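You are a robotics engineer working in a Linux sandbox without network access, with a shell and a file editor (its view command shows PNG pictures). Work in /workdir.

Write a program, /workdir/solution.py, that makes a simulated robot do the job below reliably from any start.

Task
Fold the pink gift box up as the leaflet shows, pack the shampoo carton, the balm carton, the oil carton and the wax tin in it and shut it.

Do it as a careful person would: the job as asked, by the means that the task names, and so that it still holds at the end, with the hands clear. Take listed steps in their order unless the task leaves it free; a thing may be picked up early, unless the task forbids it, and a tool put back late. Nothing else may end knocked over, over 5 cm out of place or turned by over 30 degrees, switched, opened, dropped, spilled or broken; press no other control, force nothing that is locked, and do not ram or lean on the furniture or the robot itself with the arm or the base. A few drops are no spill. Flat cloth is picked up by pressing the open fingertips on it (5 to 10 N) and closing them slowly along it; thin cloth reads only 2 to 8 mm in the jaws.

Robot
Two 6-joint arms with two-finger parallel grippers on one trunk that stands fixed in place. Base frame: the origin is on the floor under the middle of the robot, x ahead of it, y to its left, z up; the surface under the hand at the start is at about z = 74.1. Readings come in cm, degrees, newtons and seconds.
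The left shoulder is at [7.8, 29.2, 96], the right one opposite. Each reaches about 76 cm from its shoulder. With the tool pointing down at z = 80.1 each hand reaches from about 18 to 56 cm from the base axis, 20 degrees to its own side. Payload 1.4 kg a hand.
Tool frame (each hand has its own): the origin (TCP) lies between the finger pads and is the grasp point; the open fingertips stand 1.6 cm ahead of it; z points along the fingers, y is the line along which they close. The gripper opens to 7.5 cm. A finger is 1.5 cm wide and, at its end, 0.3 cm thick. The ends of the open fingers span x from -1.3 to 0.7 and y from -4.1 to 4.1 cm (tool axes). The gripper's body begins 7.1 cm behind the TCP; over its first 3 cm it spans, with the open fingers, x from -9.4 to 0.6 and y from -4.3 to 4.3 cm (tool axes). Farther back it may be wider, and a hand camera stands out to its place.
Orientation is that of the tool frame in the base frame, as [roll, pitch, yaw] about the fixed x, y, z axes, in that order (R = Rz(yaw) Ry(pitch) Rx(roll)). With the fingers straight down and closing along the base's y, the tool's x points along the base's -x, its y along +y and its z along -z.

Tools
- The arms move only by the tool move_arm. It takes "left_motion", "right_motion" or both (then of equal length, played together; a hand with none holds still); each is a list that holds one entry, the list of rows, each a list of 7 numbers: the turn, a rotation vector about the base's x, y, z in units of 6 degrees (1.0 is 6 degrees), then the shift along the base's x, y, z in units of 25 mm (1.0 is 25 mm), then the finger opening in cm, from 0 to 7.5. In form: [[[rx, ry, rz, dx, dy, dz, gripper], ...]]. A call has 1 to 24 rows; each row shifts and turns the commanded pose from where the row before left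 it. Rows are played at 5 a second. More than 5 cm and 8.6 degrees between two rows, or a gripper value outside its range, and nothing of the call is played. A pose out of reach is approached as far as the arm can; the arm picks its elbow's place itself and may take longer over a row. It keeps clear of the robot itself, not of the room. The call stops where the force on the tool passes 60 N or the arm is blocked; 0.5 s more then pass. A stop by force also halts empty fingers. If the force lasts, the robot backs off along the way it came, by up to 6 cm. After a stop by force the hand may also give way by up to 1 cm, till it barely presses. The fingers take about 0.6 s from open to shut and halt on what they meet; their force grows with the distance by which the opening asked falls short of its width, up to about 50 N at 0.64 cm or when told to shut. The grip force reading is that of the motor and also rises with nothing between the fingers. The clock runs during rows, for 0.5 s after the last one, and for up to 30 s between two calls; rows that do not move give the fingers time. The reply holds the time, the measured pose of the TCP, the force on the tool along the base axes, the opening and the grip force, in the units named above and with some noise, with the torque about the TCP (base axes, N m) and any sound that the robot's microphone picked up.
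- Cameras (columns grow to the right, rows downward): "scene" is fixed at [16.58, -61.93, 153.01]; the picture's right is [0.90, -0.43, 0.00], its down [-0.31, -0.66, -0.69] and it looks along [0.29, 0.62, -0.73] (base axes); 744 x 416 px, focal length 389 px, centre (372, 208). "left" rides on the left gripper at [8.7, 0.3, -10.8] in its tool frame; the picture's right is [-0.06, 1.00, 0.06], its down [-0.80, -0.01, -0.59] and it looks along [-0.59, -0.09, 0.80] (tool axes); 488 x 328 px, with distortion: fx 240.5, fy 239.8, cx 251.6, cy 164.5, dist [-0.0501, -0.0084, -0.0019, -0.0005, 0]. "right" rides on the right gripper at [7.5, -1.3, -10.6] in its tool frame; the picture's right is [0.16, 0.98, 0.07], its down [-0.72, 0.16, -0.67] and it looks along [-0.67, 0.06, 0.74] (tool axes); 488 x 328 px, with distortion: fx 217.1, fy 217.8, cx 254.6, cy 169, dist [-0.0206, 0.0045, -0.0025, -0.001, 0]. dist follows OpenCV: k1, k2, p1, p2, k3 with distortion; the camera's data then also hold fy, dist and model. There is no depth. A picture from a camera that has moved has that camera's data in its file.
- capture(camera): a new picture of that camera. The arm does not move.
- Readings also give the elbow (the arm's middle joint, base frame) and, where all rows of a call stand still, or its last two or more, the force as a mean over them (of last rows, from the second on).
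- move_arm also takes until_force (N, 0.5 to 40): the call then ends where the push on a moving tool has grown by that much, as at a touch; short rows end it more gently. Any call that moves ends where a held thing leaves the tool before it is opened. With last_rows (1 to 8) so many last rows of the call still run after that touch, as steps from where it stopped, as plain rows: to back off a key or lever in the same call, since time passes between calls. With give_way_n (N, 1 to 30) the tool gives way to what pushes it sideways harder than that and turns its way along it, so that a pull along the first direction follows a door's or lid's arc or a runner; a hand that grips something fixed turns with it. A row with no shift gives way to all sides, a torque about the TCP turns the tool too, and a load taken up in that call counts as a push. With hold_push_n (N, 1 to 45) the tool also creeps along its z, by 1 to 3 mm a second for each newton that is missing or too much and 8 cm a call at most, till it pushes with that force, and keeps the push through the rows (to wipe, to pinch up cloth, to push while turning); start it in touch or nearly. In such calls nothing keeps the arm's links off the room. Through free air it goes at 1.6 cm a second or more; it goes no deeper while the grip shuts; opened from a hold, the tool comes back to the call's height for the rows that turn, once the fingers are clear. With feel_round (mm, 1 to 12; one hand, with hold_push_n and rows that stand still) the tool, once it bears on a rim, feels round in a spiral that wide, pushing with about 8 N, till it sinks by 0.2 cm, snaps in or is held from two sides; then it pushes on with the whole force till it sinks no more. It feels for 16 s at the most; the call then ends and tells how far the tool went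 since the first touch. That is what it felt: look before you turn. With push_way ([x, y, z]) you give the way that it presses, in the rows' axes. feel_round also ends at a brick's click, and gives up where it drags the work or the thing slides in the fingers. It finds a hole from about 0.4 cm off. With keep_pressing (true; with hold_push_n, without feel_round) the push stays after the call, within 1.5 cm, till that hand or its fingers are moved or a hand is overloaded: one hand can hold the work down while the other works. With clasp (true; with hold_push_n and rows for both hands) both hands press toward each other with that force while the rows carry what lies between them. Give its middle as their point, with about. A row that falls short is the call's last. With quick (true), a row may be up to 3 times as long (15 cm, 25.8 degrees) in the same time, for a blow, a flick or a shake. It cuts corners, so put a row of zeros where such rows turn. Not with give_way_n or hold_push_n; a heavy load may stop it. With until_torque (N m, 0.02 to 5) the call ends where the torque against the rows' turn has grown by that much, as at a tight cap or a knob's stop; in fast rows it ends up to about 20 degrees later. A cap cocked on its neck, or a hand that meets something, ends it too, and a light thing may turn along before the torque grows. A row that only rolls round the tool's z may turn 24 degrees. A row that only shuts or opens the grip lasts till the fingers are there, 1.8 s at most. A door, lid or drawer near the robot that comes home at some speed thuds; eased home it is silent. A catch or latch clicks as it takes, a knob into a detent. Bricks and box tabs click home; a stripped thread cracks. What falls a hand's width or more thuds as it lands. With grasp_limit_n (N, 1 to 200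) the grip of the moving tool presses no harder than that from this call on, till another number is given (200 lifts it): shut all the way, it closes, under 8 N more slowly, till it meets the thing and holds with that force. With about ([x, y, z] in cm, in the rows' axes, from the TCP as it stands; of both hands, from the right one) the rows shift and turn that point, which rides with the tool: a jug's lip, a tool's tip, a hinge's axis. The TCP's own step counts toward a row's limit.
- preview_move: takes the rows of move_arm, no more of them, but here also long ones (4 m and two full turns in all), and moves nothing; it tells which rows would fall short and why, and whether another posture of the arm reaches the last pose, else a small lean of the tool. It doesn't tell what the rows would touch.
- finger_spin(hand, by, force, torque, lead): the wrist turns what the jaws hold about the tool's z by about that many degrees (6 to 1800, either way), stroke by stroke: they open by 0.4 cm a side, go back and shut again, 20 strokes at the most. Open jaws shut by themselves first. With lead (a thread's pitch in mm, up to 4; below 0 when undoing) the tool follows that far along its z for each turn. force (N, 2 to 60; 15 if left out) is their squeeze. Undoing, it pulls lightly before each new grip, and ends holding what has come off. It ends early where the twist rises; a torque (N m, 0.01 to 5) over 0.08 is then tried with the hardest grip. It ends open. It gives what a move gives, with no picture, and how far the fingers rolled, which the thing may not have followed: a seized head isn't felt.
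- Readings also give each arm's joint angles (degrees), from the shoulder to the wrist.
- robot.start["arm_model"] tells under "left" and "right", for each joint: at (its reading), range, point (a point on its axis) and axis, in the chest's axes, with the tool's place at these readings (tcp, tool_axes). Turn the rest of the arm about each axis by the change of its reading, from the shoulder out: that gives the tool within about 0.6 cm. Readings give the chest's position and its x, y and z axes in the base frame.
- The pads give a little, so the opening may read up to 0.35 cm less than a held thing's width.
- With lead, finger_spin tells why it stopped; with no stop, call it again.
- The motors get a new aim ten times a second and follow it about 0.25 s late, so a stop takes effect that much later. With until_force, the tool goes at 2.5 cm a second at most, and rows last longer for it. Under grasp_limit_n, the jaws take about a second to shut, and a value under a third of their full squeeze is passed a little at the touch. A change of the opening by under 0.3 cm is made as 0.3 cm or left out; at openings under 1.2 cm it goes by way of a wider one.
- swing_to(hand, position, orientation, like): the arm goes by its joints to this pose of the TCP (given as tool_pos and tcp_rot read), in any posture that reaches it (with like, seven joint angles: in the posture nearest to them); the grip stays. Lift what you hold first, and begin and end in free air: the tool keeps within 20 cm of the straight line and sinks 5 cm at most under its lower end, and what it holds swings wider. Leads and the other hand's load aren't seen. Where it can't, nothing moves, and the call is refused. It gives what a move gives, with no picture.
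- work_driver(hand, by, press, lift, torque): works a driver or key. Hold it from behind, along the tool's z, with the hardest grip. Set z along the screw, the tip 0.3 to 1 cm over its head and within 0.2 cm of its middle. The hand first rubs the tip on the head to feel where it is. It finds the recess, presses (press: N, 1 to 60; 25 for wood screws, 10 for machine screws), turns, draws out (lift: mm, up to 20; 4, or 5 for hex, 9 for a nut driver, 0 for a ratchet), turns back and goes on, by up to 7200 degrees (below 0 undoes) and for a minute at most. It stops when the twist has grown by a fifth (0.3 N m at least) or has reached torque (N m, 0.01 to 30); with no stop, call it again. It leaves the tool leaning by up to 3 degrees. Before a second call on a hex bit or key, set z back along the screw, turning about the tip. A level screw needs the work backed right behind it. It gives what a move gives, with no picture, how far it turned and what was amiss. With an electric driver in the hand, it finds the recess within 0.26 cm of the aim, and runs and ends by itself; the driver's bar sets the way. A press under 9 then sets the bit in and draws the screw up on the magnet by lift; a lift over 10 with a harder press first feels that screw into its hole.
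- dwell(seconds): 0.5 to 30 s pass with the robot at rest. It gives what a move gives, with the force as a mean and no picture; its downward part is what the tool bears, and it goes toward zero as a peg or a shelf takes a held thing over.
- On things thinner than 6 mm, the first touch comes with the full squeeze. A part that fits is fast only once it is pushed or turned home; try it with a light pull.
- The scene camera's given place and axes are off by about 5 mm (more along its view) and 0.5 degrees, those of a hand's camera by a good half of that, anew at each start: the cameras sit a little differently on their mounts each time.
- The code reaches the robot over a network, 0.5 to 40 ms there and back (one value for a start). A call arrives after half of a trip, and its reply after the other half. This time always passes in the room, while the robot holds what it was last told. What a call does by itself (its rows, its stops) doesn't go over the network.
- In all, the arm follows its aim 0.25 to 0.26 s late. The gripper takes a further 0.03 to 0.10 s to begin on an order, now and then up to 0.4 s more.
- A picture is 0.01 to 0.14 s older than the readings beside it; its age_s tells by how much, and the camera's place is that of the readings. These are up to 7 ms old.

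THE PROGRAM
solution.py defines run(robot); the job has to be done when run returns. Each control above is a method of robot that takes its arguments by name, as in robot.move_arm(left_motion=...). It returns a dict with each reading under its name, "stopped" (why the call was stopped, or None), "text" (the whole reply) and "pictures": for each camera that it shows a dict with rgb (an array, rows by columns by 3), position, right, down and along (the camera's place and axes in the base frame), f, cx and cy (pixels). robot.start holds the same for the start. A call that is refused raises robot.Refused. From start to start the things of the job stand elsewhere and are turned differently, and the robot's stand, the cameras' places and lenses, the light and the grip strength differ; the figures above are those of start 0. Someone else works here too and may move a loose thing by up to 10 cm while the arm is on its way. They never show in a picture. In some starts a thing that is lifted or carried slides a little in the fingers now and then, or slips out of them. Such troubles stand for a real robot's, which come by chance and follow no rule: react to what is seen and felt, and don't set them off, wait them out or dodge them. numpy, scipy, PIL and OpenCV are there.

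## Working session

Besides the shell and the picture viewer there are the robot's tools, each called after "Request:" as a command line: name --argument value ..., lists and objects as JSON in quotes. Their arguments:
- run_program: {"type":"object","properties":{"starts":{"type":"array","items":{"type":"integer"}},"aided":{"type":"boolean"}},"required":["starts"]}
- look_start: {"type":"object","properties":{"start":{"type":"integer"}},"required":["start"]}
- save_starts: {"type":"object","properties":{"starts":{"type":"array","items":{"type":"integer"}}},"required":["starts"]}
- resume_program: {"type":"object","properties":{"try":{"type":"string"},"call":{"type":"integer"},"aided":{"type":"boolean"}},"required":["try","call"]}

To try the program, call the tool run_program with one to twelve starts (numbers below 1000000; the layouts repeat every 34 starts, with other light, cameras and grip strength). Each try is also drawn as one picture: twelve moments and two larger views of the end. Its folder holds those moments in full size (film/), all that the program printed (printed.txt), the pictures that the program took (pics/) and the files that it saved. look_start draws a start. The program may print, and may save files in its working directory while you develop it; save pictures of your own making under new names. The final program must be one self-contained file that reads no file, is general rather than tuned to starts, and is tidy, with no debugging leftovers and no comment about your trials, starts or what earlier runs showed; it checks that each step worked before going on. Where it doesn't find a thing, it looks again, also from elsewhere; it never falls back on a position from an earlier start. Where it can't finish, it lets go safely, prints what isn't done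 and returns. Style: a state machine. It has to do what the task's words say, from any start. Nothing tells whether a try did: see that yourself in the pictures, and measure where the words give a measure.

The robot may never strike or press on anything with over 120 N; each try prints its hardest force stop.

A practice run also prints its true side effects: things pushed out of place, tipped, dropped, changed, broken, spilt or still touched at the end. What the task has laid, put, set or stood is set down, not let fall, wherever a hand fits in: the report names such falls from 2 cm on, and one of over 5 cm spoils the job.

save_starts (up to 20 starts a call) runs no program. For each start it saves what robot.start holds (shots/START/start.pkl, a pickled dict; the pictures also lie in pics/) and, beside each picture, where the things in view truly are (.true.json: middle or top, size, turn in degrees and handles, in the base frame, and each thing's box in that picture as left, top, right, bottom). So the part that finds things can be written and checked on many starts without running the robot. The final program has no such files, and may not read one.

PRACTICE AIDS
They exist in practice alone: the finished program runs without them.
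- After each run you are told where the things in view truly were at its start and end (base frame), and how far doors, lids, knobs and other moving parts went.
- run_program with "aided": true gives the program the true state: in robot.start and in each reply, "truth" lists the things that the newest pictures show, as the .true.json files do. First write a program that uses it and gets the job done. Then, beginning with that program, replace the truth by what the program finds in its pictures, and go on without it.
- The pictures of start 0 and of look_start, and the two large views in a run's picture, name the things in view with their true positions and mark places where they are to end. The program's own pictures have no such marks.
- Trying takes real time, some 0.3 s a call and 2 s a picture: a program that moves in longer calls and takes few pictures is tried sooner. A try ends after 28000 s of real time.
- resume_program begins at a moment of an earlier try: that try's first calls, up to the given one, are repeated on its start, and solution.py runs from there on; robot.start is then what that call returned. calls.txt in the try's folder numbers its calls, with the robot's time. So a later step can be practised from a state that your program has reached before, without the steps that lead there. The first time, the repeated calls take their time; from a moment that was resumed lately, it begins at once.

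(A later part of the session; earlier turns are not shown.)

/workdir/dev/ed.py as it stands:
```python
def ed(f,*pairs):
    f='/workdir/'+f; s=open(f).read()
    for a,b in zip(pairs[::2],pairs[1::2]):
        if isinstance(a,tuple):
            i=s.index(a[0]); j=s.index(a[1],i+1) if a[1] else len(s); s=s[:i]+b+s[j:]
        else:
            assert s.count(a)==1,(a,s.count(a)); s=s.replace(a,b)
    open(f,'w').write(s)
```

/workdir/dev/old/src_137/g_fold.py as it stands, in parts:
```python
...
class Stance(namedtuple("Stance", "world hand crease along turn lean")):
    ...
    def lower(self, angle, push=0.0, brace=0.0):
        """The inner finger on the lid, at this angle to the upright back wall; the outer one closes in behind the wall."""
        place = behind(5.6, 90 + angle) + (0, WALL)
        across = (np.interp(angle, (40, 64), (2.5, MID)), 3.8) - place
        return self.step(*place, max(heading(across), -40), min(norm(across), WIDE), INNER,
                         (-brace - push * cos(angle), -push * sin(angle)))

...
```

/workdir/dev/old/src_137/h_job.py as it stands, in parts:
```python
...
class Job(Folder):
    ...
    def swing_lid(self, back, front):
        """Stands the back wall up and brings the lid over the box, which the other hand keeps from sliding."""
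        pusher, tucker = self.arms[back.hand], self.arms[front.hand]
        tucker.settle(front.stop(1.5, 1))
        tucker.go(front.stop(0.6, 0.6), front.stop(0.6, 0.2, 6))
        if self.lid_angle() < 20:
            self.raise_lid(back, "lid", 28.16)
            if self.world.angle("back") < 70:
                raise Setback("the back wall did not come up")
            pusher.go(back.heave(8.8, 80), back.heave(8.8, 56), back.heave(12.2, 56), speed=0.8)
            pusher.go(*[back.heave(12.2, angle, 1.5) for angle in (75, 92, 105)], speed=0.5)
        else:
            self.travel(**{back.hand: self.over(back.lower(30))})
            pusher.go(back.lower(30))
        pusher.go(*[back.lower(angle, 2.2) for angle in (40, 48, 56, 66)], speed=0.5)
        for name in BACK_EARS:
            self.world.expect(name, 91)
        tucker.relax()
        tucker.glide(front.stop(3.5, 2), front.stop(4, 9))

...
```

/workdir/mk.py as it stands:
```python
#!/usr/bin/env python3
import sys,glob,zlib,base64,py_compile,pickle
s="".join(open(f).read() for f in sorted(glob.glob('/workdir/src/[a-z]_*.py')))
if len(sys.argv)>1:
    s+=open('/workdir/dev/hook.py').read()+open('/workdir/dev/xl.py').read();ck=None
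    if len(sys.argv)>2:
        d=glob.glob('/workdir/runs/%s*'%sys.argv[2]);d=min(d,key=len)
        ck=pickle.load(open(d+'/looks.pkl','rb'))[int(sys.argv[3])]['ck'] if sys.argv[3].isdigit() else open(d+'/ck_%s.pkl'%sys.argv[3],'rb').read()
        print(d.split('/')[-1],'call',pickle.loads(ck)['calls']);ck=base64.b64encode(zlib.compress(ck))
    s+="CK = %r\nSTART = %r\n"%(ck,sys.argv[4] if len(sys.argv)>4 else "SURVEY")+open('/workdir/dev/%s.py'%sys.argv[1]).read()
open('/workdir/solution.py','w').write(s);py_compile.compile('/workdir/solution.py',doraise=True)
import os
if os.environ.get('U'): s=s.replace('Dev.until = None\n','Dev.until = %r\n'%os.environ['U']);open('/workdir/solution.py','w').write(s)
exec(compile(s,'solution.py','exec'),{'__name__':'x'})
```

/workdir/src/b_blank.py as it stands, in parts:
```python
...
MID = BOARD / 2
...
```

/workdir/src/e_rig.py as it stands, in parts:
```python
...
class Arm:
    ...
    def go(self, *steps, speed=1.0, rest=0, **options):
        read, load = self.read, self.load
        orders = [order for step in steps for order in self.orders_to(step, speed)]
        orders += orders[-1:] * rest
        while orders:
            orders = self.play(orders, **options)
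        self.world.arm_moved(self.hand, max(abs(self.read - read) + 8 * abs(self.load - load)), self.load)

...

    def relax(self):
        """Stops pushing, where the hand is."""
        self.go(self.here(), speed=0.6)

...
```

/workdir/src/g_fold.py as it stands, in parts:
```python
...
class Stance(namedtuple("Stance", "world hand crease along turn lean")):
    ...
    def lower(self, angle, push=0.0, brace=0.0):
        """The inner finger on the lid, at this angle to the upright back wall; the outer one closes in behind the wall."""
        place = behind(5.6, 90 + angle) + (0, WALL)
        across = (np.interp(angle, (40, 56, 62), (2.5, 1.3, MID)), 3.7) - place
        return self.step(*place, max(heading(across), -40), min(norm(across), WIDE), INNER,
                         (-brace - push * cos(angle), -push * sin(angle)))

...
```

Request:
resume_program --try "137_start61" --call 1177 --aided true

```text
start 61: the program ran to its end; ended at 1854 s after 117 calls; force stops 0; side effects: none; picture: runs/142_start61/film.png
truly, at the start (base frame, cm): pink gift box middle [50.4, -15.5, 74.8], turned 12.0 degrees; shampoo carton middle [53.7, 34.9, 75.7], turned 172.0 degrees; pink gift box inside top [50.4, -15.3, 75.0], turned 12.0 degrees; balm carton middle [48.9, -47.2, 75.8], turned 79.0 degrees; oil carton middle [60.2, -39.7, 75.8], turned 141.0 degrees; wax tin middle [50.1, 25.2, 75.8], turned 102.0 degrees; pink gift box left lid wing middle [35.7, 2.6, 74.8], turned to 0.0 degrees (shut 90.0, open 0.0); pink gift box lid flap middle [44.1, 13.9, 74.8], turned to 0.0 degrees (shut 90.0, open 0.0); pink gift box lid middle [46.1, 4.6, 74.8], turned to 0.0 degrees (shut 90.0, open 0.0); pink gift box left side middle [39.1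, -17.9, 74.8], turned to 0.0 degrees (shut 90.0, open 0.0); pink gift box left front ear middle [41.4, -28.4, 74.8], turned to -0.0 degrees (shut 90.0, open 0.0); pink gift box left back ear middle [37.0, -7.7, 74.8], turned to 0.0 degrees (shut 90.0, open 0.0); pink gift box back wall middle [48.2, -5.2, 74.8], turned to -0.0 degrees (shut 90.0, open 0.0); pink gift box right lid wing middle [56.3, 7.1, 74.8], turned to 0.0 degrees (shut 90.0, open 0.0); pink gift box front wall middle [52.6, -25.8, 74.8], turned to -0.0 degrees (shut 90.0, open 0.0); pink gift box wall top middle [53.2, -28.4, 74.8], turned to -0.0 degrees (shut 90.0, open 0.0)
truly, at the end (base frame, cm): pink gift box wall top middle [46.7, -22.2, 79.6], turned to 82.7 degrees (shut 90.0, open 0.0); pink gift box front wall middle [46.7, -22.5, 77.2], turned to 89.4 degrees (shut 90.0, open 0.0); pink gift box inner wall middle [46.7, -21.8, 77.3], turned to 96.4 degrees (shut 90.0, open 0.0); pink gift box lid flap middle [46.7, -21.3, 76.9], turned to 84.6 degrees (shut 90.0, open 0.0); pink gift box left side middle [37.6, -14.3, 77.2], turned to 89.8 degrees (shut 90.0, open 0.0); pink gift box left lid wing middle [38.1, -13.8, 77.4], turned to 92.1 degrees (shut 90.0, open 0.0); pink gift box lid middle [46.8, -13.6, 79.2], turned to 95.0 degrees (shut 90.0, open 0.0); pink gift box right side middle [55.9, -14.3, 77.2], turned to 89.7 degrees (shut 90.0, open 0.0); pink gift box back wall middle [46.8, -6.1, 77.2], turned to 87.5 degrees (shut 90.0, open 0.0)
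truly, parts that move: pink gift box left lid wing turns from 90 (shut) to 0 (open) degrees: 0 at the start, 0 to 92.3 on the way, 92.1 at the end; pink gift box lid flap turns from 90 (shut) to 0 (open) degrees: 0 at the start, 0 to 105.4 on the way, 84.6 at the end; pink gift box lid turns from 90 (shut) to 0 (open) degrees: 0 at the start, 0 to 95 on the way, 95 at the end; pink gift box left side turns from 90 (shut) to 0 (open) degrees: 0 at the start, 0 to 89.8 on the way, 89.8 at the end; pink gift box left front ear turns from 90 (shut) to 0 (open) degrees: -0 at the start, -0 to 89.6 on the way, 89.6 at the end; pink gift box left back ear turns from 90 (shut) to 0 (open) degrees: 0 at the start, 0 to 92.2 on the way, 89.4 at the end; pink gift box back wall turns from 90 (shut) to 0 (open) degrees: -0 at the start, -0 to 90.5 on the way, 87.5 at the end; pink gift box right lid wing turns from 90 (shut) to 0 (open) degrees: 0 at the start, 0 to 98.7 on the way, 98.6 at the end
```

```bash
cd /workdir && sed -n '/raise_lid/,$p' runs/142_start61/full.txt | cut -c1-120 | sed -n '11,80p'
```

```text
 look#4 c1213 lrs 0.84 [ 0.2 -0.1  0.  -0.1] lid:30/30 back:91/90
  l [-0.3 13.9  8.2] m [-0.3 -0.  -0.4] F [-1  1  1] g0.2/0 lid=17 back=50
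  l [-0.4  5.6  9.9] m [-0.4 -0.  -0.1] F [ 1 -2  0] g0.2/0 lid=30 back=90
  l [-0.3  3.8 10.3] m [-0.3 -0.8  1. ] F [ 2  0 -2] g7.5/0 lid=42
  l [-0.2  3.5  9.6] m [-0.2 -0.7  0.8] F [ 2  0 -2] g7.5/1 lid=47
  l [-0.1  3.4  9. ] m [-0.1 -0.5  0.6] F [ 1 -1 -3] g7.5/1 lid=52
  l [-0.   3.2  8.6] m [-0.  -0.4  0.5] F [ 0  1 -2] g7.5/1 lid=57
  l [0.2 3.4 7.8] m [0.2 0.2 0.4] F [ 3 -2 -4] g6.3/1 lid=62
  r [ 0.2 -8.8  0.5] m [ 0.2 -0.1  0.2] F [ 1 -1  0] g0.1/0 
  r [  0.2 -12.2   9.1] m [ 0.2 -0.   0.1] F [0 0 0] g0.1/0 
 look#5 c1225 lrs 0.73 [ 0.1 -0.1  0.  -0.4] lid:62/62 back:90/90
  l [0.3 3.1 7.5] m [0.4 0.  0.3] F [ 1  0 -3] g6.3/1 lid=66
 look#6 c1229 lrs 0.83 [ 0.2 -0.1  0.  -0.2] lid:67/66 back:90/90
  bend_flap left back 0 -90 35 right front 0 90 4 67.4 1.5
  r [ 0.1 -8.5 11.2] m [ 0.1 -0.2  0.1] F [ 3 -1  0] g0.1/0 
  r [-0.1 -8.4 11.1] m [-0.1 -0.1 -0. ] F [-1  1  0] g0.1/0 
 look#7 c1232 r 0.97 [ 0.2 -0.1  0.  -0.2] 
  r [ 0.  -8.7  9.2] m [ 0.   0.  -0.2] F [ 1  0 -1] g0.1/0 
  r [-0.  -8.6  9.2] m [-0.   0.  -0.2] F [ 1 -1  0] g0.1/0 
  r [ 0.  -8.7  9.3] m [ 0.  0. -0.] F [2 0 0] g0.1/0 
  r [ 0.1 -8.1  8.3] m [ 0.1 -0.1  0. ] F [0 1 0] g0.1/0 flap=64 lid=74 back=86
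  l [0.2 3.4 7.2] m [0.4 0.4 0. ] F [-1  1 -2] g6.3/1 
  r [ 0.1 -7.6  7.8] m [ 0.1  0.  -0.1] F [-1  3  0] g0.1/0 flap=78 lid=76 be-=90
  l [0.1 3.4 7. ] m [ 0.3  0.3 -0.1] F [ 3 -2 -4] g6.3/0 
  r [ 0.1 -7.1  7.6] m [ 0.1  0.1 -0. ] F [-3  4  1] g0.1/0 flap=90
  l [-0.1  3.3  7. ] m [ 0.1  0.2 -0.1] F [ 1 -2 -4] g6.3/0 
  r [ 0.  -6.6  7.3] m [ 0.   0.  -0.2] F [ 0  4 -1] g0.1/0 flap=101
  l [0.  3.4 7. ] m [ 0.2  0.3 -0.2] F [ 0 -3 -2] g6.3/0 
  r [ 0.  -6.6  7.3] m [ 0.   0.  -0.2] F [-1  4  0] g0.1/0 
  l [0.  3.4 7. ] m [ 0.2  0.3 -0.2] F [ 0 -2 -2] g6.3/0 
 look#8 c1248 lrs 0.82 [ 0.3 -0.   0.   0.2] flap:106/101 lid:70/76 back:91/85
  r [ 0.  -6.6  7.3] m [ 0.   0.  -0.2] F [-2  4  0] g0.1/0 flap=105
  l [0.1 3.5 7.1] m [ 0.5  0.4 -0.1] F [-2  1 -2] g6.3/0 flap=99 box=46.9,-15.9,1,t0
  r [-0.  -6.5  7.2] m [ 0.   0.1 -0.2] F [1 3 0] g0.1/0 
  l [0.  3.5 7. ] m [ 0.4  0.4 -0.1] F [-1 -1 -1] g6.3/0 
 look#9 c1255 lrs 0.81 [ 0.3 -0.   0.  -0.4] flap:103/98 lid:70/76 back:91/85
  l [-0.3  3.4  7. ] m [ 0.4  0.4 -0.2] F [ 0  1 -2] g6.3/1 flap=90 box=46.9,-15.3,0,t0
  r [-0.  -6.5  6.8] m [ 0.   0.1 -0.1] F [-4  4  0] g0.1/0 flap=95 lid=78
  l [-0.3  3.6  6.7] m [ 0.3  0.6 -0.3] F [ 1 -2 -4] g6.3/0 box=46.9,-15.0,0,t0
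  r [-0.2 -6.4  6.1] m [-0.1  0.2 -0.4] F [ 1  1 -1] g0.1/0 flap=91 lid=80
  l [-0.4  3.7  6.4] m [ 0.3  0.8 -0.4] F [ 1 -3 -4] g6.3/0 
  r [-0.2 -6.3  5.7] m [-0.2  0.3 -0.1] F [-4  2 -2] g0.1/0 lid=83 box=46.7,-14.7,0,t0
  l [-0.4  3.8  6.2] m [ 0.2  0.9 -0.5] F [ 2 -1 -3] g6.3/0 
  r [-0.3 -6.2  5.5] m [-0.2  0.4  0.3] F [ 0  2 -1] g0.1/0 lid=85
  l [-0.5  3.8  6.1] m [ 0.2  1.  -0.3] F [ 2 -2 -6] g6.3/0 
  r [-0.2 -6.2  5.4] m [-0.2  0.4  0.2] F [ 0  1 -1] g0.1/0 
  l [-0.5  3.8  6.1] m [ 0.2  1.1 -0.2] F [ 2 -4 -6] g6.3/0 
  r [-0.2 -6.2  5.4] m [-0.2  0.4  0.2] F [ 0  5 -3] g0.1/0 
  l [-0.4  3.8  5.9] m [ 0.2  1.1 -0.3] F [ 2 -3 -3] g6.3/0 
  r [-0.2 -6.2  5.4] m [-0.2  0.5  0.2] F [ 4  2 -2] g0.1/0 lid=87
  l [-0.3  4.   5.1] m [ 0.3  1.3 -1. ] F [-2  1 -3] g6.0/0 flap=85 lid=95 back=88 box=46.7,-14.3,0,t0
  r [ 0.  -8.7  8. ] m [0.1 0.2 0.2] F [-1  1  0] g0.1/0 
  l [-0.3  4.2  5. ] m [ 0.4  1.5 -1. ] F [ 2 -3 -3] g6.0/1 
  r [ 0.1 -7.8 10.7] m [ 0.1 -0.   0.2] F [-2  0  0] g1.8/0 
 look#10 c1276 lrs 0.87 [ 0.2 -0.3  0.  -0.3] flap:90/85 lid:91/95
  r [-0.2 -7.9  6.9] m [-0.1 -0.2 -0. ] F [-1  0 -1] g1.8/0 
  r [-0.2 -7.8  6.7] m [-0.1 -0.  -0.2] F [0 1 0] g1.8/0 
  r [-0.1 -7.7  6.8] m [-0.1  0.  -0.1] F [2 2 1] g1.8/0 
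  r [-0.  -7.7  5.2] m [0.  0.1 0.2] F [  0   0 -10] g1.8/0 
  l [-0.2  5.8  4.1] m [0.2 0.2 0. ] F [ 1  1 -1] g6.0/1 
  l [-0.3  7.5  7.8] m [-0.1  1.6 -1.3] F [0 0 1] g7.5/0 
  r [ 0.  -6.7  5.2] m [0.  0.  0.1] F [3 1 0] g1.8/0 
  r [ 0.2 -6.7  7.6] m [0.2 0.  0. ] F [2 0 1] g1.8/0 
 look#11 c1287 lrs 0.88 [ 0.1 -0.2  0.   0. ] flap:90/85 lid:96/95 back:84/88
CK shut c1287 t=1838 w-=92 flap=85 lid=95 s-=90 fe-=90 be-=89 back=88 w+=99 front=89 rim=83 inner=96 be+=90 fe+=90 s+=90
   cpu 21
== clear_up
  l [-16.2  50.9  17.4] m [-0.9  0.4  0. ] F [-2  0  0] g7.5/0 
  realign left [ 0.3  0.3 -0.4 -0.   0.3  0.3] [-0.   0.1 -0.2  0.5  0.4 -0. ] False
  r [-15.3 -21.5  17.4] m [ 0. -0.  0.] F [-1  0  0] g1.8/0 
```

```bash
cd /workdir && cp dev/old/src_137/*.py src/ && python3 - <<'EOF'
exec(open('dev/ed.py').read())
ed('src/g_fold.py','(np.interp(angle, (40, 64), (2.5, MID)), 3.8)','(np.interp(angle, (40, 55, 62), (2.5, 1.3, MID)), 3.7)')
ed('src/e_rig.py','''    def relax(self):
''','''    def rub(self, *steps):
        """A move in which a finger slides on the card, making up for how far friction holds the hand off its way."""
        sag = self.sag
        for step in steps:
            self.go(step, speed=0.5, rest=1)
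            self.sag = self.sag + np.clip(0.6 * (self.read - self.aim), -1.5, 1.5)
        self.sag = sag

    def relax(self):
''')
ed('src/h_job.py',
'''        pusher.go(*[back.lower(angle, 2.2) for angle in (40, 48, 56, 66)], speed=0.5)
''','''        pusher.rub(*[back.lower(angle, 2.2) for angle in (40, 46, 51, 55, 62)])   # the outer finger must land below the hinge
        pusher.go(back.lower(66, 2.2), speed=0.5)
''')
EOF
./mk.py x2 137_start61 pack SHUT
```

```text
137_start61 call 1177
```

Request:
resume_program --try "137_start61" --call 1177 --aided true

```text
start 61: the program ran to its end; ended at 1852 s after 114 calls; force stops 0; side effects: none; picture: runs/143_start61/film.png
truly, at the start (base frame, cm): pink gift box middle [50.4, -15.5, 74.8], turned 12.0 degrees; shampoo carton middle [53.7, 34.9, 75.7], turned 172.0 degrees; pink gift box inside top [50.4, -15.3, 75.0], turned 12.0 degrees; balm carton middle [48.9, -47.2, 75.8], turned 79.0 degrees; oil carton middle [60.2, -39.7, 75.8], turned 141.0 degrees; wax tin middle [50.1, 25.2, 75.8], turned 102.0 degrees; pink gift box left lid wing middle [35.7, 2.6, 74.8], turned to 0.0 degrees (shut 90.0, open 0.0); pink gift box lid flap middle [44.1, 13.9, 74.8], turned to 0.0 degrees (shut 90.0, open 0.0); pink gift box lid middle [46.1, 4.6, 74.8], turned to 0.0 degrees (shut 90.0, open 0.0); pink gift box left side middle [39.1, -17.9, 74.8], turned to 0.0 degrees (shut 90.0, open 0.0); pink gift box left front ear middle [41.4, -28.4, 74.8], turned to -0.0 degrees (shut 90.0, open 0.0); pink gift box left back ear middle [37.0, -7.7, 74.8], turned to 0.0 degrees (shut 90.0, open 0.0); pink gift box back wall middle [48.2, -5.2, 74.8], turned to -0.0 degrees (shut 90.0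, open 0.0); pink gift box right lid wing middle [56.3, 7.1, 74.8], turned to 0.0 degrees (shut 90.0, open 0.0); pink gift box front wall middle [52.6, -25.8, 74.8], turned to -0.0 degrees (shut 90.0, open 0.0); pink gift box wall top middle [53.2, -28.4, 74.8], turned to -0.0 degrees (shut 90.0, open 0.0)
truly, at the end (base frame, cm): pink gift box wall top middle [47.0, -24.1, 79.6], turned to 82.7 degrees (shut 90.0, open 0.0); pink gift box front wall middle [47.0, -24.4, 77.2], turned to 89.4 degrees (shut 90.0, open 0.0); pink gift box inner wall middle [47.0, -23.7, 77.3], turned to 96.4 degrees (shut 90.0, open 0.0); pink gift box lid flap middle [47.0, -23.3, 77.6], turned to 86.9 degrees (shut 90.0, open 0.0); pink gift box left side middle [37.7, -16.4, 77.2], turned to 89.7 degrees (shut 90.0, open 0.0); pink gift box left lid wing middle [38.2, -16.0, 77.7], turned to 92.1 degrees (shut 90.0, open 0.0); pink gift box lid middle [46.8, -15.5, 79.5], turned to 92.6 degrees (shut 90.0, open 0.0); pink gift box right side middle [56.0, -16.1, 77.2], turned to 89.2 degrees (shut 90.0, open 0.0); pink gift box back wall middle [46.7, -8.0, 77.2], turned to 87.3 degrees (shut 90.0, open 0.0)
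truly, parts that move: pink gift box left lid wing turns from 90 (shut) to 0 (open) degrees: 0 at the start, 0 to 92.3 on the way, 92.1 at the end; pink gift box lid flap turns from 90 (shut) to 0 (open) degrees: 0 at the start, 0 to 111.4 on the way, 86.9 at the end; pink gift box lid turns from 90 (shut) to 0 (open) degrees: 0 at the start, 0 to 92.7 on the way, 92.6 at the end; pink gift box left side turns from 90 (shut) to 0 (open) degrees: 0 at the start, 0 to 89.8 on the way, 89.7 at the end; pink gift box left front ear turns from 90 (shut) to 0 (open) degrees: -0 at the start, -0 to 89.6 on the way, 89.6 at the end; pink gift box left back ear turns from 90 (shut) to 0 (open) degrees: 0 at the start, 0 to 92.2 on the way, 89.4 at the end; pink gift box back wall turns from 90 (shut) to 0 (open) degrees: -0 at the start, -0 to 90.6 on the way, 87.3 at the end; pink gift box right lid wing turns from 90 (shut) to 0 (open) degrees: 0 at the start, 0 to 98.7 on the way, 98.6 at the end
```

```bash
cd /workdir && sed -n '/raise_lid/,$p' runs/143_start61/full.txt | cut -c1-120 | sed -n '11,70p'
```

```text
 look#4 c1214 lrs 0.83 [ 0.1 -0.1  0.   0.1] lid:31/30 back:90/90
  l [-0.2 14.   8.1] m [-0.2  0.1 -0.4] F [-1  1  0] g0.4/0 lid=17 back=49
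  l [-0.4  5.6  9.7] m [-0.4 -0.  -0.3] F [ 2 -2  0] g0.4/0 lid=31 back=90
  l [-0.4  3.8 10.2] m [-0.4 -0.9  0.9] F [ 0  0 -2] g7.5/0 lid=43
  l [-0.3  3.5  9.7] m [-0.3 -0.7  0.8] F [ 1 -1 -2] g7.5/0 lid=47
  l [-0.2  3.4  9.2] m [-0.2 -0.5  0.7] F [ 1  0 -1] g7.5/0 lid=51
  l [-0.1  3.1  8.6] m [-0.1 -0.5  0.5] F [ 2  0 -2] g7.5/0 lid=57
  l [0.1 3.5 8. ] m [0.1 0.2 0.4] F [ 2 -2 -5] g6.5/1 lid=60
  l [-0.2  3.1  7.7] m [-0.2  0.   0.4] F [ 2 -3 -2] g6.4/0 lid=64
  r [-0.  -8.8  0.4] m [ 0.  -0.   0.1] F [1 0 1] g0.2/0 
  r [  0.3 -12.    9.1] m [0.3 0.2 0.1] F [-2  0  0] g0.2/0 
 look#5 c1227 lrs 0.76 [ 0.2 -0.2  0.   0.1] lid:64/64 back:90/91
  bend_flap left back 0 -90 35 right front 0 90 4 66 1.5
  r [ 0.1 -8.4 11.8] m [ 0.1 -0.2 -0.1] F [0 1 0] g0.2/0 
  r [ 0.1 -8.3 11.8] m [ 0.1 -0.1  0. ] F [-1  0  0] g0.2/0 
  r [ 0.  -8.2 11.8] m [0. 0. 0.] F [-1  1  0] g0.2/0 
 look#6 c1231 r 0.95 [ 0.2 -0.1  0.   0.1] 
  r [-0.1 -8.4 10.2] m [-0.1  0.  -0.1] F [1 0 1] g0.2/0 
  r [-0.1 -7.9  9.2] m [-0.1  0.   0.1] F [1 1 0] g0.2/0 flap=73 lid=66
  l [-0.2  3.2  7.6] m [-0.2  0.1  0.4] F [ 0 -1 -2] g6.4/0 
  r [-0.1 -7.3  8.7] m [-0.1  0.1  0.1] F [ 1  2 -1] g0.2/0 flap=87
  l [-0.1  3.2  7.6] m [-0.2  0.1  0.4] F [-1 -1 -4] g6.4/1 
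  r [-0.1 -6.9  8.5] m [-0.1  0.1  0.1] F [-1  3 -1] g0.2/0 flap=99
  l [-0.1  3.2  7.6] m [-0.2  0.1  0.3] F [ 2 -4 -3] g6.4/1 
  r [-0.1 -6.5  8. ] m [-0.1  0.  -0.1] F [-1  4 -1] g0.2/0 flap=110 lid=69
  l [-0.1  3.2  7.5] m [-0.2  0.1  0.3] F [ 2 -5 -3] g6.5/1 
  r [-0.1 -6.4  8. ] m [-0.1  0.  -0.2] F [-1  4 -1] g0.2/0 
  l [-0.2  3.2  7.5] m [-0.2  0.1  0.2] F [ 2 -3 -3] g6.4/0 
 look#7 c1245 lrs 0.87 [ 0.2 -0.1  0.  -0.1] flap:85/110
  r [-0.2 -6.5  7.9] m [-0.1 -0.  -0.3] F [ 0  4 -2] g0.2/0 back=88
  l [-0.3  3.3  7.5] m [-0.2  0.1  0.3] F [ 2 -3 -3] g6.4/0 
  r [-0.2 -6.4  8. ] m [-0.1  0.1 -0.2] F [-2  4  0] g0.2/0 
  l [-0.3  3.3  7.5] m [-0.2  0.2  0.2] F [ 3 -4 -3] g6.4/1 
 look#8 c1252 lrs 0.87 [ 0.2 -0.1  0.   0. ] flap:109/111
  l [-0.3  3.4  7.5] m [-0.2  0.2  0. ] F [ 0 -2 -2] g6.4/0 
  r [-0.3 -6.3  7.9] m [-0.1  0.1 -0.3] F [ 5  2 -1] g0.2/0 lid=71 back=86
  l [-0.2  3.5  7.4] m [-0.2  0.3 -0. ] F [ 0 -4 -3] g6.4/0 
  r [-0.2 -6.3  7.8] m [-0.1  0.1 -0.2] F [ 0  3 -2] g0.2/0 lid=73
  l [-0.3  3.5  7.3] m [-0.2  0.3 -0. ] F [ 0 -3 -4] g6.4/0 
  r [-0.3 -6.3  7.5] m [-0.1  0.1 -0.4] F [ 0  3 -1] g0.2/0 flap=108 be-=90
  l [-0.3  3.4  7.2] m [-0.3  0.3 -0.1] F [ 1 -4 -6] g6.4/1 
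  r [-0.3 -6.4  7. ] m [-0.1  0.1 -0.5] F [-1  3  0] g0.2/0 lid=76
  l [-0.4  3.4  7. ] m [-0.3  0.3 -0.2] F [ 0 -4 -7] g6.5/2 
  r [-0.3 -6.5  6.4] m [-0.1  0.1 -0.5] F [0 2 0] g0.2/0 flap=106 lid=78
  l [-0.4  3.2  6.8] m [-0.3  0.2 -0.3] F [ 2 -3 -5] g6.3/7 
  r [-0.3 -6.7  5.4] m [-0.1 -0.1 -0.7] F [ 1  2 -1] g0.2/0 lid=82
  l [-0.4  3.2  6.4] m [-0.3  0.3 -0.3] F [ 1 -3 -6] g6.2/0 flap=108 lid=80 back=88
  r [-0.3 -6.7  5. ] m [-0.1 -0.  -0.2] F [ 1  3 -2] g0.2/0 lid=83
  l [-0.4  3.1  6.2] m [-0.3  0.3 -0.2] F [ 2 -4 -6] g6.2/0 flap=111 lid=81
  r [-0.3 -6.7  5. ] m [-0.1 -0.  -0.2] F [0 2 0] g0.2/0 
  l [-0.4  3.3  6.2] m [-0.3  0.6 -0.1] F [ 4 -6 -7] g6.2/0 flap=108
  r [-0.3 -9.   7.4] m [-0.1 -0.1 -0.3] F [2 0 1] g0.2/0 flap=91 back=86
  l [-0.4  3.1  5.5] m [-0.3  0.4 -0.5] F [ 2 -1  0] g6.2/0 flap=89 lid=90
  r [-0.3 -7.6 10.6] m [-0.1  0.1  0. ] F [5 1 1] g1.8/0 
 look#9 c1275 lrs 0.89 [ 0.2 -0.1  0.  -0.2] lid:91/90
  r [-0.4 -7.8  7. ] m [-0.2 -0.1 -0.2] F [0 0 0] g1.8/0 
  r [-0.3 -7.8  7. ] m [-0.2 -0.1 -0.2] F [ 1  0 -1] g1.8/0 
  r [-0.1 -7.8  7. ] m [-0.  -0.  -0.2] F [ 0 -1  0] g1.8/0 
  r [ 0.  -7.9  5.3] m [ 0.2 -0.1  0.2] F [  1   0 -11] g1.8/0 flap=87 lid=93
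  l [-0.5  6.2  4.2] m [-0.2  0.3 -0.2] F [-2 -1 -2] g6.2/0 back=88
```

```bash
cd /workdir && ./mk.py && cp solution.py dev/old/solution_144.py && cp -r src dev/old/src_144 && grep -c "Dev\." solution.py; wc -l solution.py
```

```text
0
2666 solution.py
```

Request:
run_program --starts '[73,74,75,76,77,78,79,80,81,82,83,84]'

```text
start 73: the program ran to its end; ended at 1584 s after 1142 calls; force stops 0; side effects: none; picture: runs/144_start73/film.png
truly, at the start (base frame, cm): pink gift box middle [40.0, -7.2, 74.2], turned -10.0 degrees; shampoo carton middle [45.3, -40.8, 75.1], turned 113.0 degrees; pink gift box inside top [40.0, -7.0, 74.4], turned -10.0 degrees; balm carton middle [60.4, 30.3, 75.1], turned -35.0 degrees; oil carton middle [32.7, -31.3, 75.3], turned -137.0 degrees; wax tin middle [35.8, 35.1, 75.1], turned -53.0 degrees; pink gift box left back ear middle [30.6, 5.2, 74.2], turned to 0.0 degrees (shut 90.0, open 0.0); pink gift box inner wall middle [37.2, -22.8, 74.2], turned to 0.0 degrees (shut 90.0, open 0.0); pink gift box wall top middle [37.6, -20.2, 74.2], turned to -0.0 degrees (shut 90.0, open 0.0); pink gift box front wall middle [38.1, -17.6, 74.2], turned to -0.0 degrees (shut 90.0, open 0.0); pink gift box left front ear middle [26.8, -15.7, 74.2], turned to -0.0 degrees (shut 90.0, open 0.0); pink gift box left lid wing middle [33.4, 15.2, 74.2], turned to 0.0 degrees (shut 90.0, open 0.0); pink gift box left side middle [28.7, -5.1, 74.2], turned to 0.0 degrees (shut 90.0, open 0.0); pink gift box back wall middle [41.9, 3.1, 74.2], turned to -0.0 degrees (shut 90.0, open 0.0); pink gift box right front ear middle [49.4, -19.9, 74.2], turned to -0.0 degrees (shut 90.0, open 0.0); pink gift box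 lid middle [43.7, 13.0, 74.2], turned to 0.0 degrees (shut 90.0, open 0.0)
truly, at the end (base frame, cm): pink gift box middle [38.9, -7.7, 74.2], turned -5.0 degrees; pink gift box inside top [38.9, -7.5, 74.4], turned -5.0 degrees; pink gift box wall top middle [38.2, -15.5, 79.0], turned to 82.3 degrees (shut 90.0, open 0.0); pink gift box front wall middle [38.2, -15.8, 76.6], turned to 89.4 degrees (shut 90.0, open 0.0); pink gift box inner wall middle [38.3, -15.1, 76.7], turned to 96.7 degrees (shut 90.0, open 0.0); pink gift box lid flap middle [38.3, -14.7, 77.0], turned to 86.8 degrees (shut 90.0, open 0.0); pink gift box lid middle [39.0, -7.0, 78.9], turned to 92.8 degrees (shut 90.0, open 0.0); pink gift box left side middle [29.8, -6.9, 76.6], turned to 89.2 degrees (shut 90.0, open 0.0); pink gift box left lid wing middle [30.3, -6.5, 77.1], turned to 90.0 degrees (shut 90.0, open 0.0); pink gift box right side middle [48.0, -8.4, 76.6], turned to 90.2 degrees (shut 90.0, open 0.0); pink gift box back wall middle [39.6, 0.6, 76.6], turned to 87.3 degrees (shut 90.0, open 0.0)
truly, parts that move: pink gift box left back ear turns from 90 (shut) to 0 (open) degrees: 0 at the start, -46 to 172 on the way, 89.6 at the end; pink gift box inner wall turns from 90 (shut) to 0 (open) degrees: 0 at the start, 0 to 109.6 on the way, 96.7 at the end; pink gift box wall top turns from 90 (shut) to 0 (open) degrees: -0 at the start, -0.2 to 106.9 on the way, 82.3 at the end; pink gift box front wall turns from 90 (shut) to 0 (open) degrees: -0 at the start, -0.1 to 90.8 on the way, 89.4 at the end; pink gift box left front ear turns from 90 (shut) to 0 (open) degrees: -0 at the start, -35.4 to 172 on the way, 89.7 at the end; pink gift box left lid wing turns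 from 90 (shut) to 0 (open) degrees: 0 at the start, 0 to 156.5 on the way, 90 at the end; pink gift box left side turns from 90 (shut) to 0 (open) degrees: 0 at the start, 0 to 153.3 on the way, 89.2 at the end; pink gift box back wall turns from 90 (shut) to 0 (open) degrees: -0 at the start, -0.6 to 90.6 on the way, 87.3 at the end
The box is folded, packed and shut.

start 74: the program ran to its end; ended at 1541 s after 1073 calls; force stops 0; side effects: none; picture: runs/144_start74/film.png
truly, at the start (base frame, cm): pink gift box middle [50.7, 5.0, 74.1], turned 0.0 degrees; shampoo carton middle [42.9, 43.4, 75.0], turned 44.0 degrees; pink gift box inside top [50.7, 5.2, 74.3], turned 0.0 degrees; balm carton middle [38.0, -36.3, 75.1], turned -124.0 degrees; oil carton middle [59.1, -35.0, 75.1], turned 164.0 degrees; wax tin middle [32.5, -5.3, 75.1], turned -33.0 degrees; pink gift box left back ear middle [39.2, 15.5, 74.1], turned to 0.0 degrees (shut 90.0, open 0.0); pink gift box left lid wing middle [40.2, 25.8, 74.1], turned to 0.0 degrees (shut 90.0, open 0.0); pink gift box left side middle [39.2, 5.0, 74.1], turned to 0.0 degrees (shut 90.0, open 0.0); pink gift box back wall middle [50.7, 15.6, 74.1], turned to -0.0 degrees (shut 90.0, open 0.0); pink gift box lid middle [50.7, 25.6, 74.1], turned to 0.0 degrees (shut 90.0, open 0.0); pink gift box left front ear middle [39.2, -5.7, 74.1], turned to -0.0 degrees (shut 90.0, open 0.0); pink gift box lid flap middle [50.6, 35.1, 74.1], turned to 0.0 degrees (shut 90.0, open 0.0); pink gift box inner wall middle [50.7, -10.8, 74.1], turned to 0.0 degrees (shut 90.0, open 0.0); pink gift box right back ear middle [62.2, 15.5, 74.1], turned to 0.0 degrees (shut 90.0, open 0.0); pink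 gift box wall top middle [50.7, -8.2, 74.1], turned to -0.0 degrees (shut 90.0, open 0.0)
truly, at the end (base frame, cm): pink gift box left back ear middle [36.2, 8.3, 76.4], turned to 89.4 degrees (shut 90.0, open 0.0); pink gift box wall top middle [42.1, -7.7, 78.9], turned to 81.5 degrees (shut 90.0, open 0.0); pink gift box back wall middle [42.7, 8.5, 76.5], turned to 87.3 degrees (shut 90.0, open 0.0); pink gift box front wall middle [42.1, -8.0, 76.5], turned to 89.4 degrees (shut 90.0, open 0.0); pink gift box lid flap middle [42.1, -6.8, 76.9], turned to 86.8 degrees (shut 90.0, open 0.0); pink gift box left lid wing middle [33.8, 0.9, 77.0], turned to 94.2 degrees (shut 90.0, open 0.0); pink gift box left side middle [33.2, 0.5, 76.5], turned to 90.3 degrees (shut 90.0, open 0.0); pink gift box lid middle [42.4, 0.9, 78.8], turned to 92.8 degrees (shut 90.0, open 0.0); pink gift box right side middle [51.5, -0.2, 76.5], turned to 89.2 degrees (shut 90.0, open 0.0)
truly, parts that move: pink gift box left back ear turns from 90 (shut) to 0 (open) degrees: 0 at the start, -46.6 to 172 on the way, 89.4 at the end; pink gift box left lid wing turns from 90 (shut) to 0 (open) degrees: 0 at the start, 0 to 172 on the way, 94.2 at the end; pink gift box left side turns from 90 (shut) to 0 (open) degrees: 0 at the start, 0 to 153.3 on the way, 90.3 at the end; pink gift box back wall turns from 90 (shut) to 0 (open) degrees: -0 at the start, -0.6 to 90.6 on the way, 87.3 at the end; pink gift box lid turns from 90 (shut) to 0 (open) degrees: 0 at the start, 0 to 92.8 on the way, 92.8 at the end; pink gift box left front ear turns from 90 (shut) to 0 (open) degrees: -0 at the start, -47.3 to 172 on the way, 89.6 at the end; pink gift box lid flap turns from 90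 (shut) to 0 (open) degrees: 0 at the start, 0 to 114.3 on the way, 86.8 at the end; pink gift box inner wall turns from 90 (shut) to 0 (open) degrees: 0 at the start, 0 to 109.7 on the way, 97.6 at the end
The box is folded, packed and shut.

start 75: the program ran to its end; ended at 1760 s after 1219 calls; force stops 0; side effects: none; picture: runs/144_start75/film.png
truly, at the start (base frame, cm): pink gift box middle [42.9, -13.0, 73.2], turned -7.0 degrees; shampoo carton middle [51.4, 25.7, 74.2], turned 101.0 degrees; pink gift box inside top [42.9, -12.8, 73.4], turned -7.0 degrees; balm carton middle [32.1, -44.4, 74.2], turned 142.0 degrees; oil carton middle [49.6, -45.5, 74.2], turned 173.0 degrees; wax tin middle [32.4, 30.9, 74.1], turned 36.0 degrees; pink gift box left back ear middle [32.7, -1.2, 73.2], turned to 0.0 degrees (shut 90.0, open 0.0); pink gift box left lid wing middle [34.9, 9.0, 73.2], turned to 0.0 degrees (shut 90.0, open 0.0); pink gift box left side middle [31.4, -11.6, 73.2], turned to 0.0 degrees (shut 90.0, open 0.0); pink gift box back wall middle [44.1, -2.5, 73.2], turned to -0.0 degrees (shut 90.0, open 0.0); pink gift box lid middle [45.3, 7.4, 73.2], turned to 0.0 degrees (shut 90.0, open 0.0); pink gift box left front ear middle [30.1, -22.3, 73.2], turned to -0.0 degrees (shut 90.0, open 0.0); pink gift box front wall middle [41.6, -23.4, 73.2], turned to -0.0 degrees (shut 90.0, open 0.0); pink gift box wall top middle [41.3, -26.1, 73.2], turned to -0.0 degrees (shut 90.0, open 0.0); pink gift box inner wall middle [40.9, -28.7, 73.2], turned to 0.0 degrees (shut 90.0, open 0.0); pink gift box lid flap middle [46.5, 16.9, 73.2], turned to 0.0 degrees (shut 90.0, open 0.0)
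truly, at the end (base frame, cm): pink gift box middle [38.3, -16.5, 73.2], turned 8.0 degrees; pink gift box wall top middle [39.4, -24.2, 78.0], turned to 80.8 degrees (shut 90.0, open 0.0); pink gift box front wall middle [39.4, -24.6, 75.6], turned to 89.5 degrees (shut 90.0, open 0.0); pink gift box inner wall middle [39.3, -23.9, 75.7], turned to 98.4 degrees (shut 90.0, open 0.0); pink gift box lid flap middle [39.3, -23.4, 76.0], turned to 86.8 degrees (shut 90.0, open 0.0); pink gift box left lid wing middle [29.8, -17.2, 76.1], turned to 96.3 degrees (shut 90.0, open 0.0); pink gift box left side middle [29.2, -17.7, 75.6], turned to 89.7 degrees (shut 90.0, open 0.0); pink gift box lid middle [38.2, -15.8, 77.9], turned to 92.6 degrees (shut 90.0, open 0.0); pink gift box right side middle [47.4, -15.2, 75.6], turned to 89.2 degrees (shut 90.0, open 0.0); pink gift box back wall middle [37.2, -8.3, 75.6], turned to 87.3 degrees (shut 90.0, open 0.0); leaflet middle [69.2, -14.1, 86.4], turned -92.0 degrees
truly, parts that move: pink gift box left back ear turns from 90 (shut) to 0 (open) degrees: 0 at the start, -32.3 to 172 on the way, 89.4 at the end; pink gift box left lid wing turns from 90 (shut) to 0 (open) degrees: 0 at the start, 0 to 172 on the way, 96.3 at the end; pink gift box left side turns from 90 (shut) to 0 (open) degrees: 0 at the start, 0 to 149.9 on the way, 89.7 at the end; pink gift box back wall turns from 90 (shut) to 0 (open) degrees: -0 at the start, -0.8 to 90.6 on the way, 87.3 at the end; pink gift box lid turns from 90 (shut) to 0 (open) degrees: 0 at the start, -0.1 to 92.6 on the way, 92.6 at the end; pink gift box left front ear turns from 90 (shut) to 0 (open) degrees: -0 at the start, -32 to 172 on the way, 89.6 at the end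; pink gift box front wall turns from 90 (shut) to 0 (open) degrees: -0 at the start, -0.1 to 90.6 on the way, 89.5 at the end; pink gift box wall top turns from 90 (shut) to 0 (open) degrees: -0 at the start, -0.2 to 102 on the way, 80.8 at the end
Setback: the box has crept away
Setback: the shampoo carton is not where it was
The box is folded, packed and shut.

start 76: the program ran to its end; ended at 1904 s after 1298 calls; force stops 1, the hardest at 60 N; side effects: none; picture: runs/144_start76/film.png
truly, at the start (base frame, cm): pink gift box middle [53.9, -14.6, 73.5], turned 36.0 degrees; shampoo carton middle [68.3, -41.2, 74.6], turned 58.0 degrees; pink gift box inside top [53.8, -14.5, 73.7], turned 36.0 degrees; balm carton middle [50.3, -45.9, 74.5], turned -24.0 degrees; oil carton middle [56.4, 24.3, 74.5], turned -87.0 degrees; wax tin middle [70.7, 24.6, 74.5], turned -178.0 degrees; pink gift box left side middle [44.5, -21.3, 73.5], turned to 0.0 degrees (shut 90.0, open 0.0); pink gift box left back ear middle [38.4, -12.8, 73.5], turned to 0.0 degrees (shut 90.0, open 0.0); dryer nozzle middle [16.2, 56.3, 77.2], turned -1.0 degrees; pink gift box left front ear middle [50.8, -30.0, 73.5], turned to -0.0 degrees (shut 90.0, open 0.0); pink gift box left lid wing middle [33.2, -3.8, 73.5], turned to 0.0 degrees (shut 90.0, open 0.0); pink gift box back wall middle [47.7, -6.1, 73.5], turned to -0.0 degrees (shut 90.0, open 0.0); pink gift box front wall middle [60.0, -23.2, 73.5], turned to -0.0 degrees (shut 90.0, open 0.0); pink gift box lid middle [41.9, 2.1, 73.5], turned to -0.0 degrees (shut 90.0, open 0.0); pink gift box wall top middle [61.6, -25.3, 73.5], turned to -0.0 degrees (shut 90.0, open 0.0); pink gift box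 inner wall middle [63.1, -27.5, 73.5], turned to -0.0 degrees (shut 90.0, open 0.0)
truly, at the end (base frame, cm): dryer nozzle middle [16.2, 56.3, 77.2], turned -1.0 degrees; pink gift box left side middle [41.8, -11.4, 75.9], turned to 91.4 degrees (shut 90.0, open 0.0); pink gift box left lid wing middle [42.1, -10.8, 76.4], turned to 94.2 degrees (shut 90.0, open 0.0); pink gift box wall top middle [53.4, -14.6, 78.3], turned to 82.2 degrees (shut 90.0, open 0.0); pink gift box front wall middle [53.5, -14.9, 75.9], turned to 89.5 degrees (shut 90.0, open 0.0); pink gift box inner wall middle [53.2, -14.2, 76.0], turned to 97.0 degrees (shut 90.0, open 0.0); pink gift box lid flap middle [53.0, -13.8, 76.3], turned to 86.7 degrees (shut 90.0, open 0.0); parts rest middle [8.6, 56.4, 74.8], turned -1.0 degrees; pink gift box lid middle [49.7, -6.8, 78.2], turned to 92.7 degrees (shut 90.0, open 0.0); pink gift box back wall middle [46.5, 0.0, 75.9], turned to 87.3 degrees (shut 90.0, open 0.0); pink gift box right side middle [58.3, -3.5, 75.9], turned to 89.2 degrees (shut 90.0, open 0.0)
truly, parts that move: pink gift box left side turns from 90 (shut) to 0 (open) degrees: 0 at the start, 0 to 149.8 on the way, 91.4 at the end; pink gift box left back ear turns from 90 (shut) to 0 (open) degrees: 0 at the start, -31.4 to 172 on the way, 91.9 at the end; pink gift box left front ear turns from 90 (shut) to 0 (open) degrees: -0 at the start, -31.1 to 172 on the way, 89.6 at the end; pink gift box left lid wing turns from 90 (shut) to 0 (open) degrees: 0 at the start, 0 to 172 on the way, 94.2 at the end; pink gift box back wall turns from 90 (shut) to 0 (open) degrees: -0 at the start, -1.1 to 90.6 on the way, 87.3 at the end; pink gift box front wall turns from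 90 (shut) to 0 (open) degrees: -0 at the start, -5.4 to 90.7 on the way, 89.5 at the end; pink gift box lid turns from 90 (shut) to 0 (open) degrees: -0 at the start, -0.2 to 92.7 on the way, 92.7 at the end; pink gift box wall top turns from 90 (shut) to 0 (open) degrees: -0 at the start, -0.2 to 96.8 on the way, 82.2 at the end
Setback: the left arm was stopped
The box is folded, packed and shut.

start 77: the program ran to its end; ended at 1557 s after 1067 calls; force stops 0; side effects: none; picture: runs/144_start77/film.png
truly, at the start (base frame, cm): pink gift box middle [49.7, -18.2, 73.7], turned 14.0 degrees; shampoo carton middle [53.4, -48.6, 74.6], turned -161.0 degrees; pink gift box inside top [49.7, -18.1, 73.9], turned 14.0 degrees; balm carton middle [37.5, -41.7, 74.7], turned 120.0 degrees; oil carton middle [52.2, 34.4, 74.7], turned -68.0 degrees; wax tin middle [42.3, 24.9, 74.6], turned -5.0 degrees; pink gift box left side middle [38.6, -21.0, 73.7], turned to 0.0 degrees (shut 90.0, open 0.0); pink gift box left front ear middle [41.2, -31.4, 73.7], turned to -0.0 degrees (shut 90.0, open 0.0); pink gift box left back ear middle [36.0, -10.9, 73.7], turned to 0.0 degrees (shut 90.0, open 0.0); pink gift box left lid wing middle [34.5, -0.6, 73.7], turned to 0.0 degrees (shut 90.0, open 0.0); pink gift box lid flap middle [42.4, 10.9, 73.7], turned to 0.0 degrees (shut 90.0, open 0.0); pink gift box lid middle [44.7, 1.7, 73.7], turned to 0.0 degrees (shut 90.0, open 0.0); pink gift box front wall middle [52.3, -28.4, 73.7], turned to -0.0 degrees (shut 90.0, open 0.0); pink gift box back wall middle [47.2, -8.0, 73.7], turned to -0.0 degrees (shut 90.0, open 0.0); pink gift box wall top middle [52.9, -31.1, 73.7], turned to -0.0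 degrees (shut 90.0, open 0.0); pink gift box inner wall middle [53.6, -33.6, 73.7], turned to 0.0 degrees (shut 90.0, open 0.0)
truly, at the end (base frame, cm): pink gift box wall top middle [43.9, -24.3, 78.5], turned to 82.2 degrees (shut 90.0, open 0.0); pink gift box front wall middle [44.0, -24.6, 76.1], turned to 89.4 degrees (shut 90.0, open 0.0); pink gift box lid flap middle [43.8, -23.4, 76.5], turned to 87.4 degrees (shut 90.0, open 0.0); pink gift box inner wall middle [43.9, -23.9, 76.2], turned to 96.9 degrees (shut 90.0, open 0.0); pink gift box left side middle [33.7, -17.8, 76.1], turned to 89.2 degrees (shut 90.0, open 0.0); pink gift box left lid wing middle [34.2, -17.3, 76.6], turned to 90.6 degrees (shut 90.0, open 0.0); pink gift box lid middle [42.7, -15.8, 78.4], turned to 92.3 degrees (shut 90.0, open 0.0); dryer nozzle middle [16.8, 54.2, 77.3], turned -24.0 degrees; pink gift box right side middle [51.9, -15.2, 76.1], turned to 89.2 degrees (shut 90.0, open 0.0); pink gift box back wall middle [41.7, -8.3, 76.1], turned to 87.7 degrees (shut 90.0, open 0.0); parts rest middle [9.8, 56.9, 75.0], turned -21.0 degrees
truly, parts that move: pink gift box left side turns from 90 (shut) to 0 (open) degrees: 0 at the start, 0 to 147.1 on the way, 89.2 at the end; pink gift box left front ear turns from 90 (shut) to 0 (open) degrees: -0 at the start, -24 to 172 on the way, 89.6 at the end; pink gift box left back ear turns from 90 (shut) to 0 (open) degrees: 0 at the start, -24.3 to 172 on the way, 92.6 at the end; pink gift box left lid wing turns from 90 (shut) to 0 (open) degrees: 0 at the start, 0 to 172 on the way, 90.6 at the end; pink gift box lid flap turns from 90 (shut) to 0 (open) degrees: 0 at the start, 0 to 122.3 on the way, 87.4 at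 the end; pink gift box lid turns from 90 (shut) to 0 (open) degrees: 0 at the start, -0.1 to 92.3 on the way, 92.3 at the end; pink gift box front wall turns from 90 (shut) to 0 (open) degrees: -0 at the start, -0.1 to 90.7 on the way, 89.4 at the end; pink gift box back wall turns from 90 (shut) to 0 (open) degrees: -0 at the start, -0.6 to 90.6 on the way, 87.7 at the end
The box is folded, packed and shut.

start 78: the program ran to its end; ended at 1528 s after 1030 calls; force stops 0; side effects: none; picture: runs/144_start78/film.png
truly, at the start (base frame, cm): pink gift box middle [49.1, -3.3, 74.3], turned -25.0 degrees; shampoo carton middle [59.8, 34.5, 75.3], turned 145.0 degrees; pink gift box inside top [49.2, -3.1, 74.4], turned -25.0 degrees; balm carton middle [49.3, -42.1, 75.3], turned 165.0 degrees; oil carton middle [42.2, -31.2, 75.3], turned -137.0 degrees; wax tin middle [33.8, 32.2, 75.2], turned -25.0 degrees; pink gift box left side middle [38.7, 1.6, 74.3], turned to 0.0 degrees (shut 90.0, open 0.0); pink gift box left back ear middle [43.1, 11.1, 74.3], turned to 0.0 degrees (shut 90.0, open 0.0); pink gift box left front ear middle [34.1, -8.1, 74.3], turned to -0.0 degrees (shut 90.0, open 0.0); pink gift box left lid wing middle [48.4, 20.1, 74.3], turned to 0.0 degrees (shut 90.0, open 0.0); pink gift box back wall middle [53.6, 6.3, 74.3], turned to -0.0 degrees (shut 90.0, open 0.0); pink gift box inner wall middle [42.4, -17.6, 74.3], turned to 0.0 degrees (shut 90.0, open 0.0); pink gift box wall top middle [43.5, -15.2, 74.3], turned to -0.0 degrees (shut 90.0, open 0.0); pink gift box front wall middle [44.6, -12.8, 74.3], turned to -0.0 degrees (shut 90.0, open 0.0); pink gift box lid middle [57.8, 15.3, 74.3],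 turned to 0.0 degrees (shut 90.0, open 0.0); pink gift box right front ear middle [54.9, -17.9, 74.3], turned to -0.0 degrees (shut 90.0, open 0.0)
truly, at the end (base frame, cm): pink gift box middle [43.7, -7.9, 74.3], turned 3.0 degrees; pink gift box wall top middle [44.0, -15.8, 79.1], turned to 80.4 degrees (shut 90.0, open 0.0); pink gift box front wall middle [44.0, -16.1, 76.7], turned to 89.5 degrees (shut 90.0, open 0.0); pink gift box inner wall middle [44.0, -15.4, 76.8], turned to 98.7 degrees (shut 90.0, open 0.0); pink gift box lid flap middle [44.0, -15.0, 77.1], turned to 89.2 degrees (shut 90.0, open 0.0); pink gift box left side middle [34.5, -8.4, 76.7], turned to 90.5 degrees (shut 90.0, open 0.0); pink gift box left lid wing middle [35.1, -8.1, 77.2], turned to 94.8 degrees (shut 90.0, open 0.0); pink gift box lid middle [43.6, -7.4, 79.0], turned to 90.8 degrees (shut 90.0, open 0.0); pink gift box right side middle [52.8, -7.5, 76.7], turned to 89.1 degrees (shut 90.0, open 0.0); pink gift box back wall middle [43.3, 0.3, 76.7], turned to 89.2 degrees (shut 90.0, open 0.0); dryer nozzle middle [5.6, 63.3, 77.7], turned 2.0 degrees
truly, parts that move: pink gift box left side turns from 90 (shut) to 0 (open) degrees: 0 at the start, 0 to 158.8 on the way, 90.5 at the end; pink gift box left back ear turns from 90 (shut) to 0 (open) degrees: 0 at the start, -62.5 to 172 on the way, 89.5 at the end; pink gift box left front ear turns from 90 (shut) to 0 (open) degrees: -0 at the start, -62.1 to 172 on the way, 89.6 at the end; pink gift box left lid wing turns from 90 (shut) to 0 (open) degrees: 0 at the start, 0 to 172 on the way, 94.8 at the end; pink gift box back wall turns from 90 (shut) to 0 (open) degrees: -0 at the start, -1.1 to 90.6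 on the way, 89.2 at the end; pink gift box inner wall turns from 90 (shut) to 0 (open) degrees: 0 at the start, 0 to 109.6 on the way, 98.7 at the end; pink gift box wall top turns from 90 (shut) to 0 (open) degrees: -0 at the start, -0.3 to 89.9 on the way, 80.4 at the end; pink gift box front wall turns from 90 (shut) to 0 (open) degrees: -0 at the start, -0.1 to 90.7 on the way, 89.5 at the end
Setback: the balm carton is not where it was
The box is folded, packed and shut.

start 79: the program ran to its end; ended at 1913 s after 1322 calls; force stops 0; side effects: none; picture: runs/144_start79/film.png
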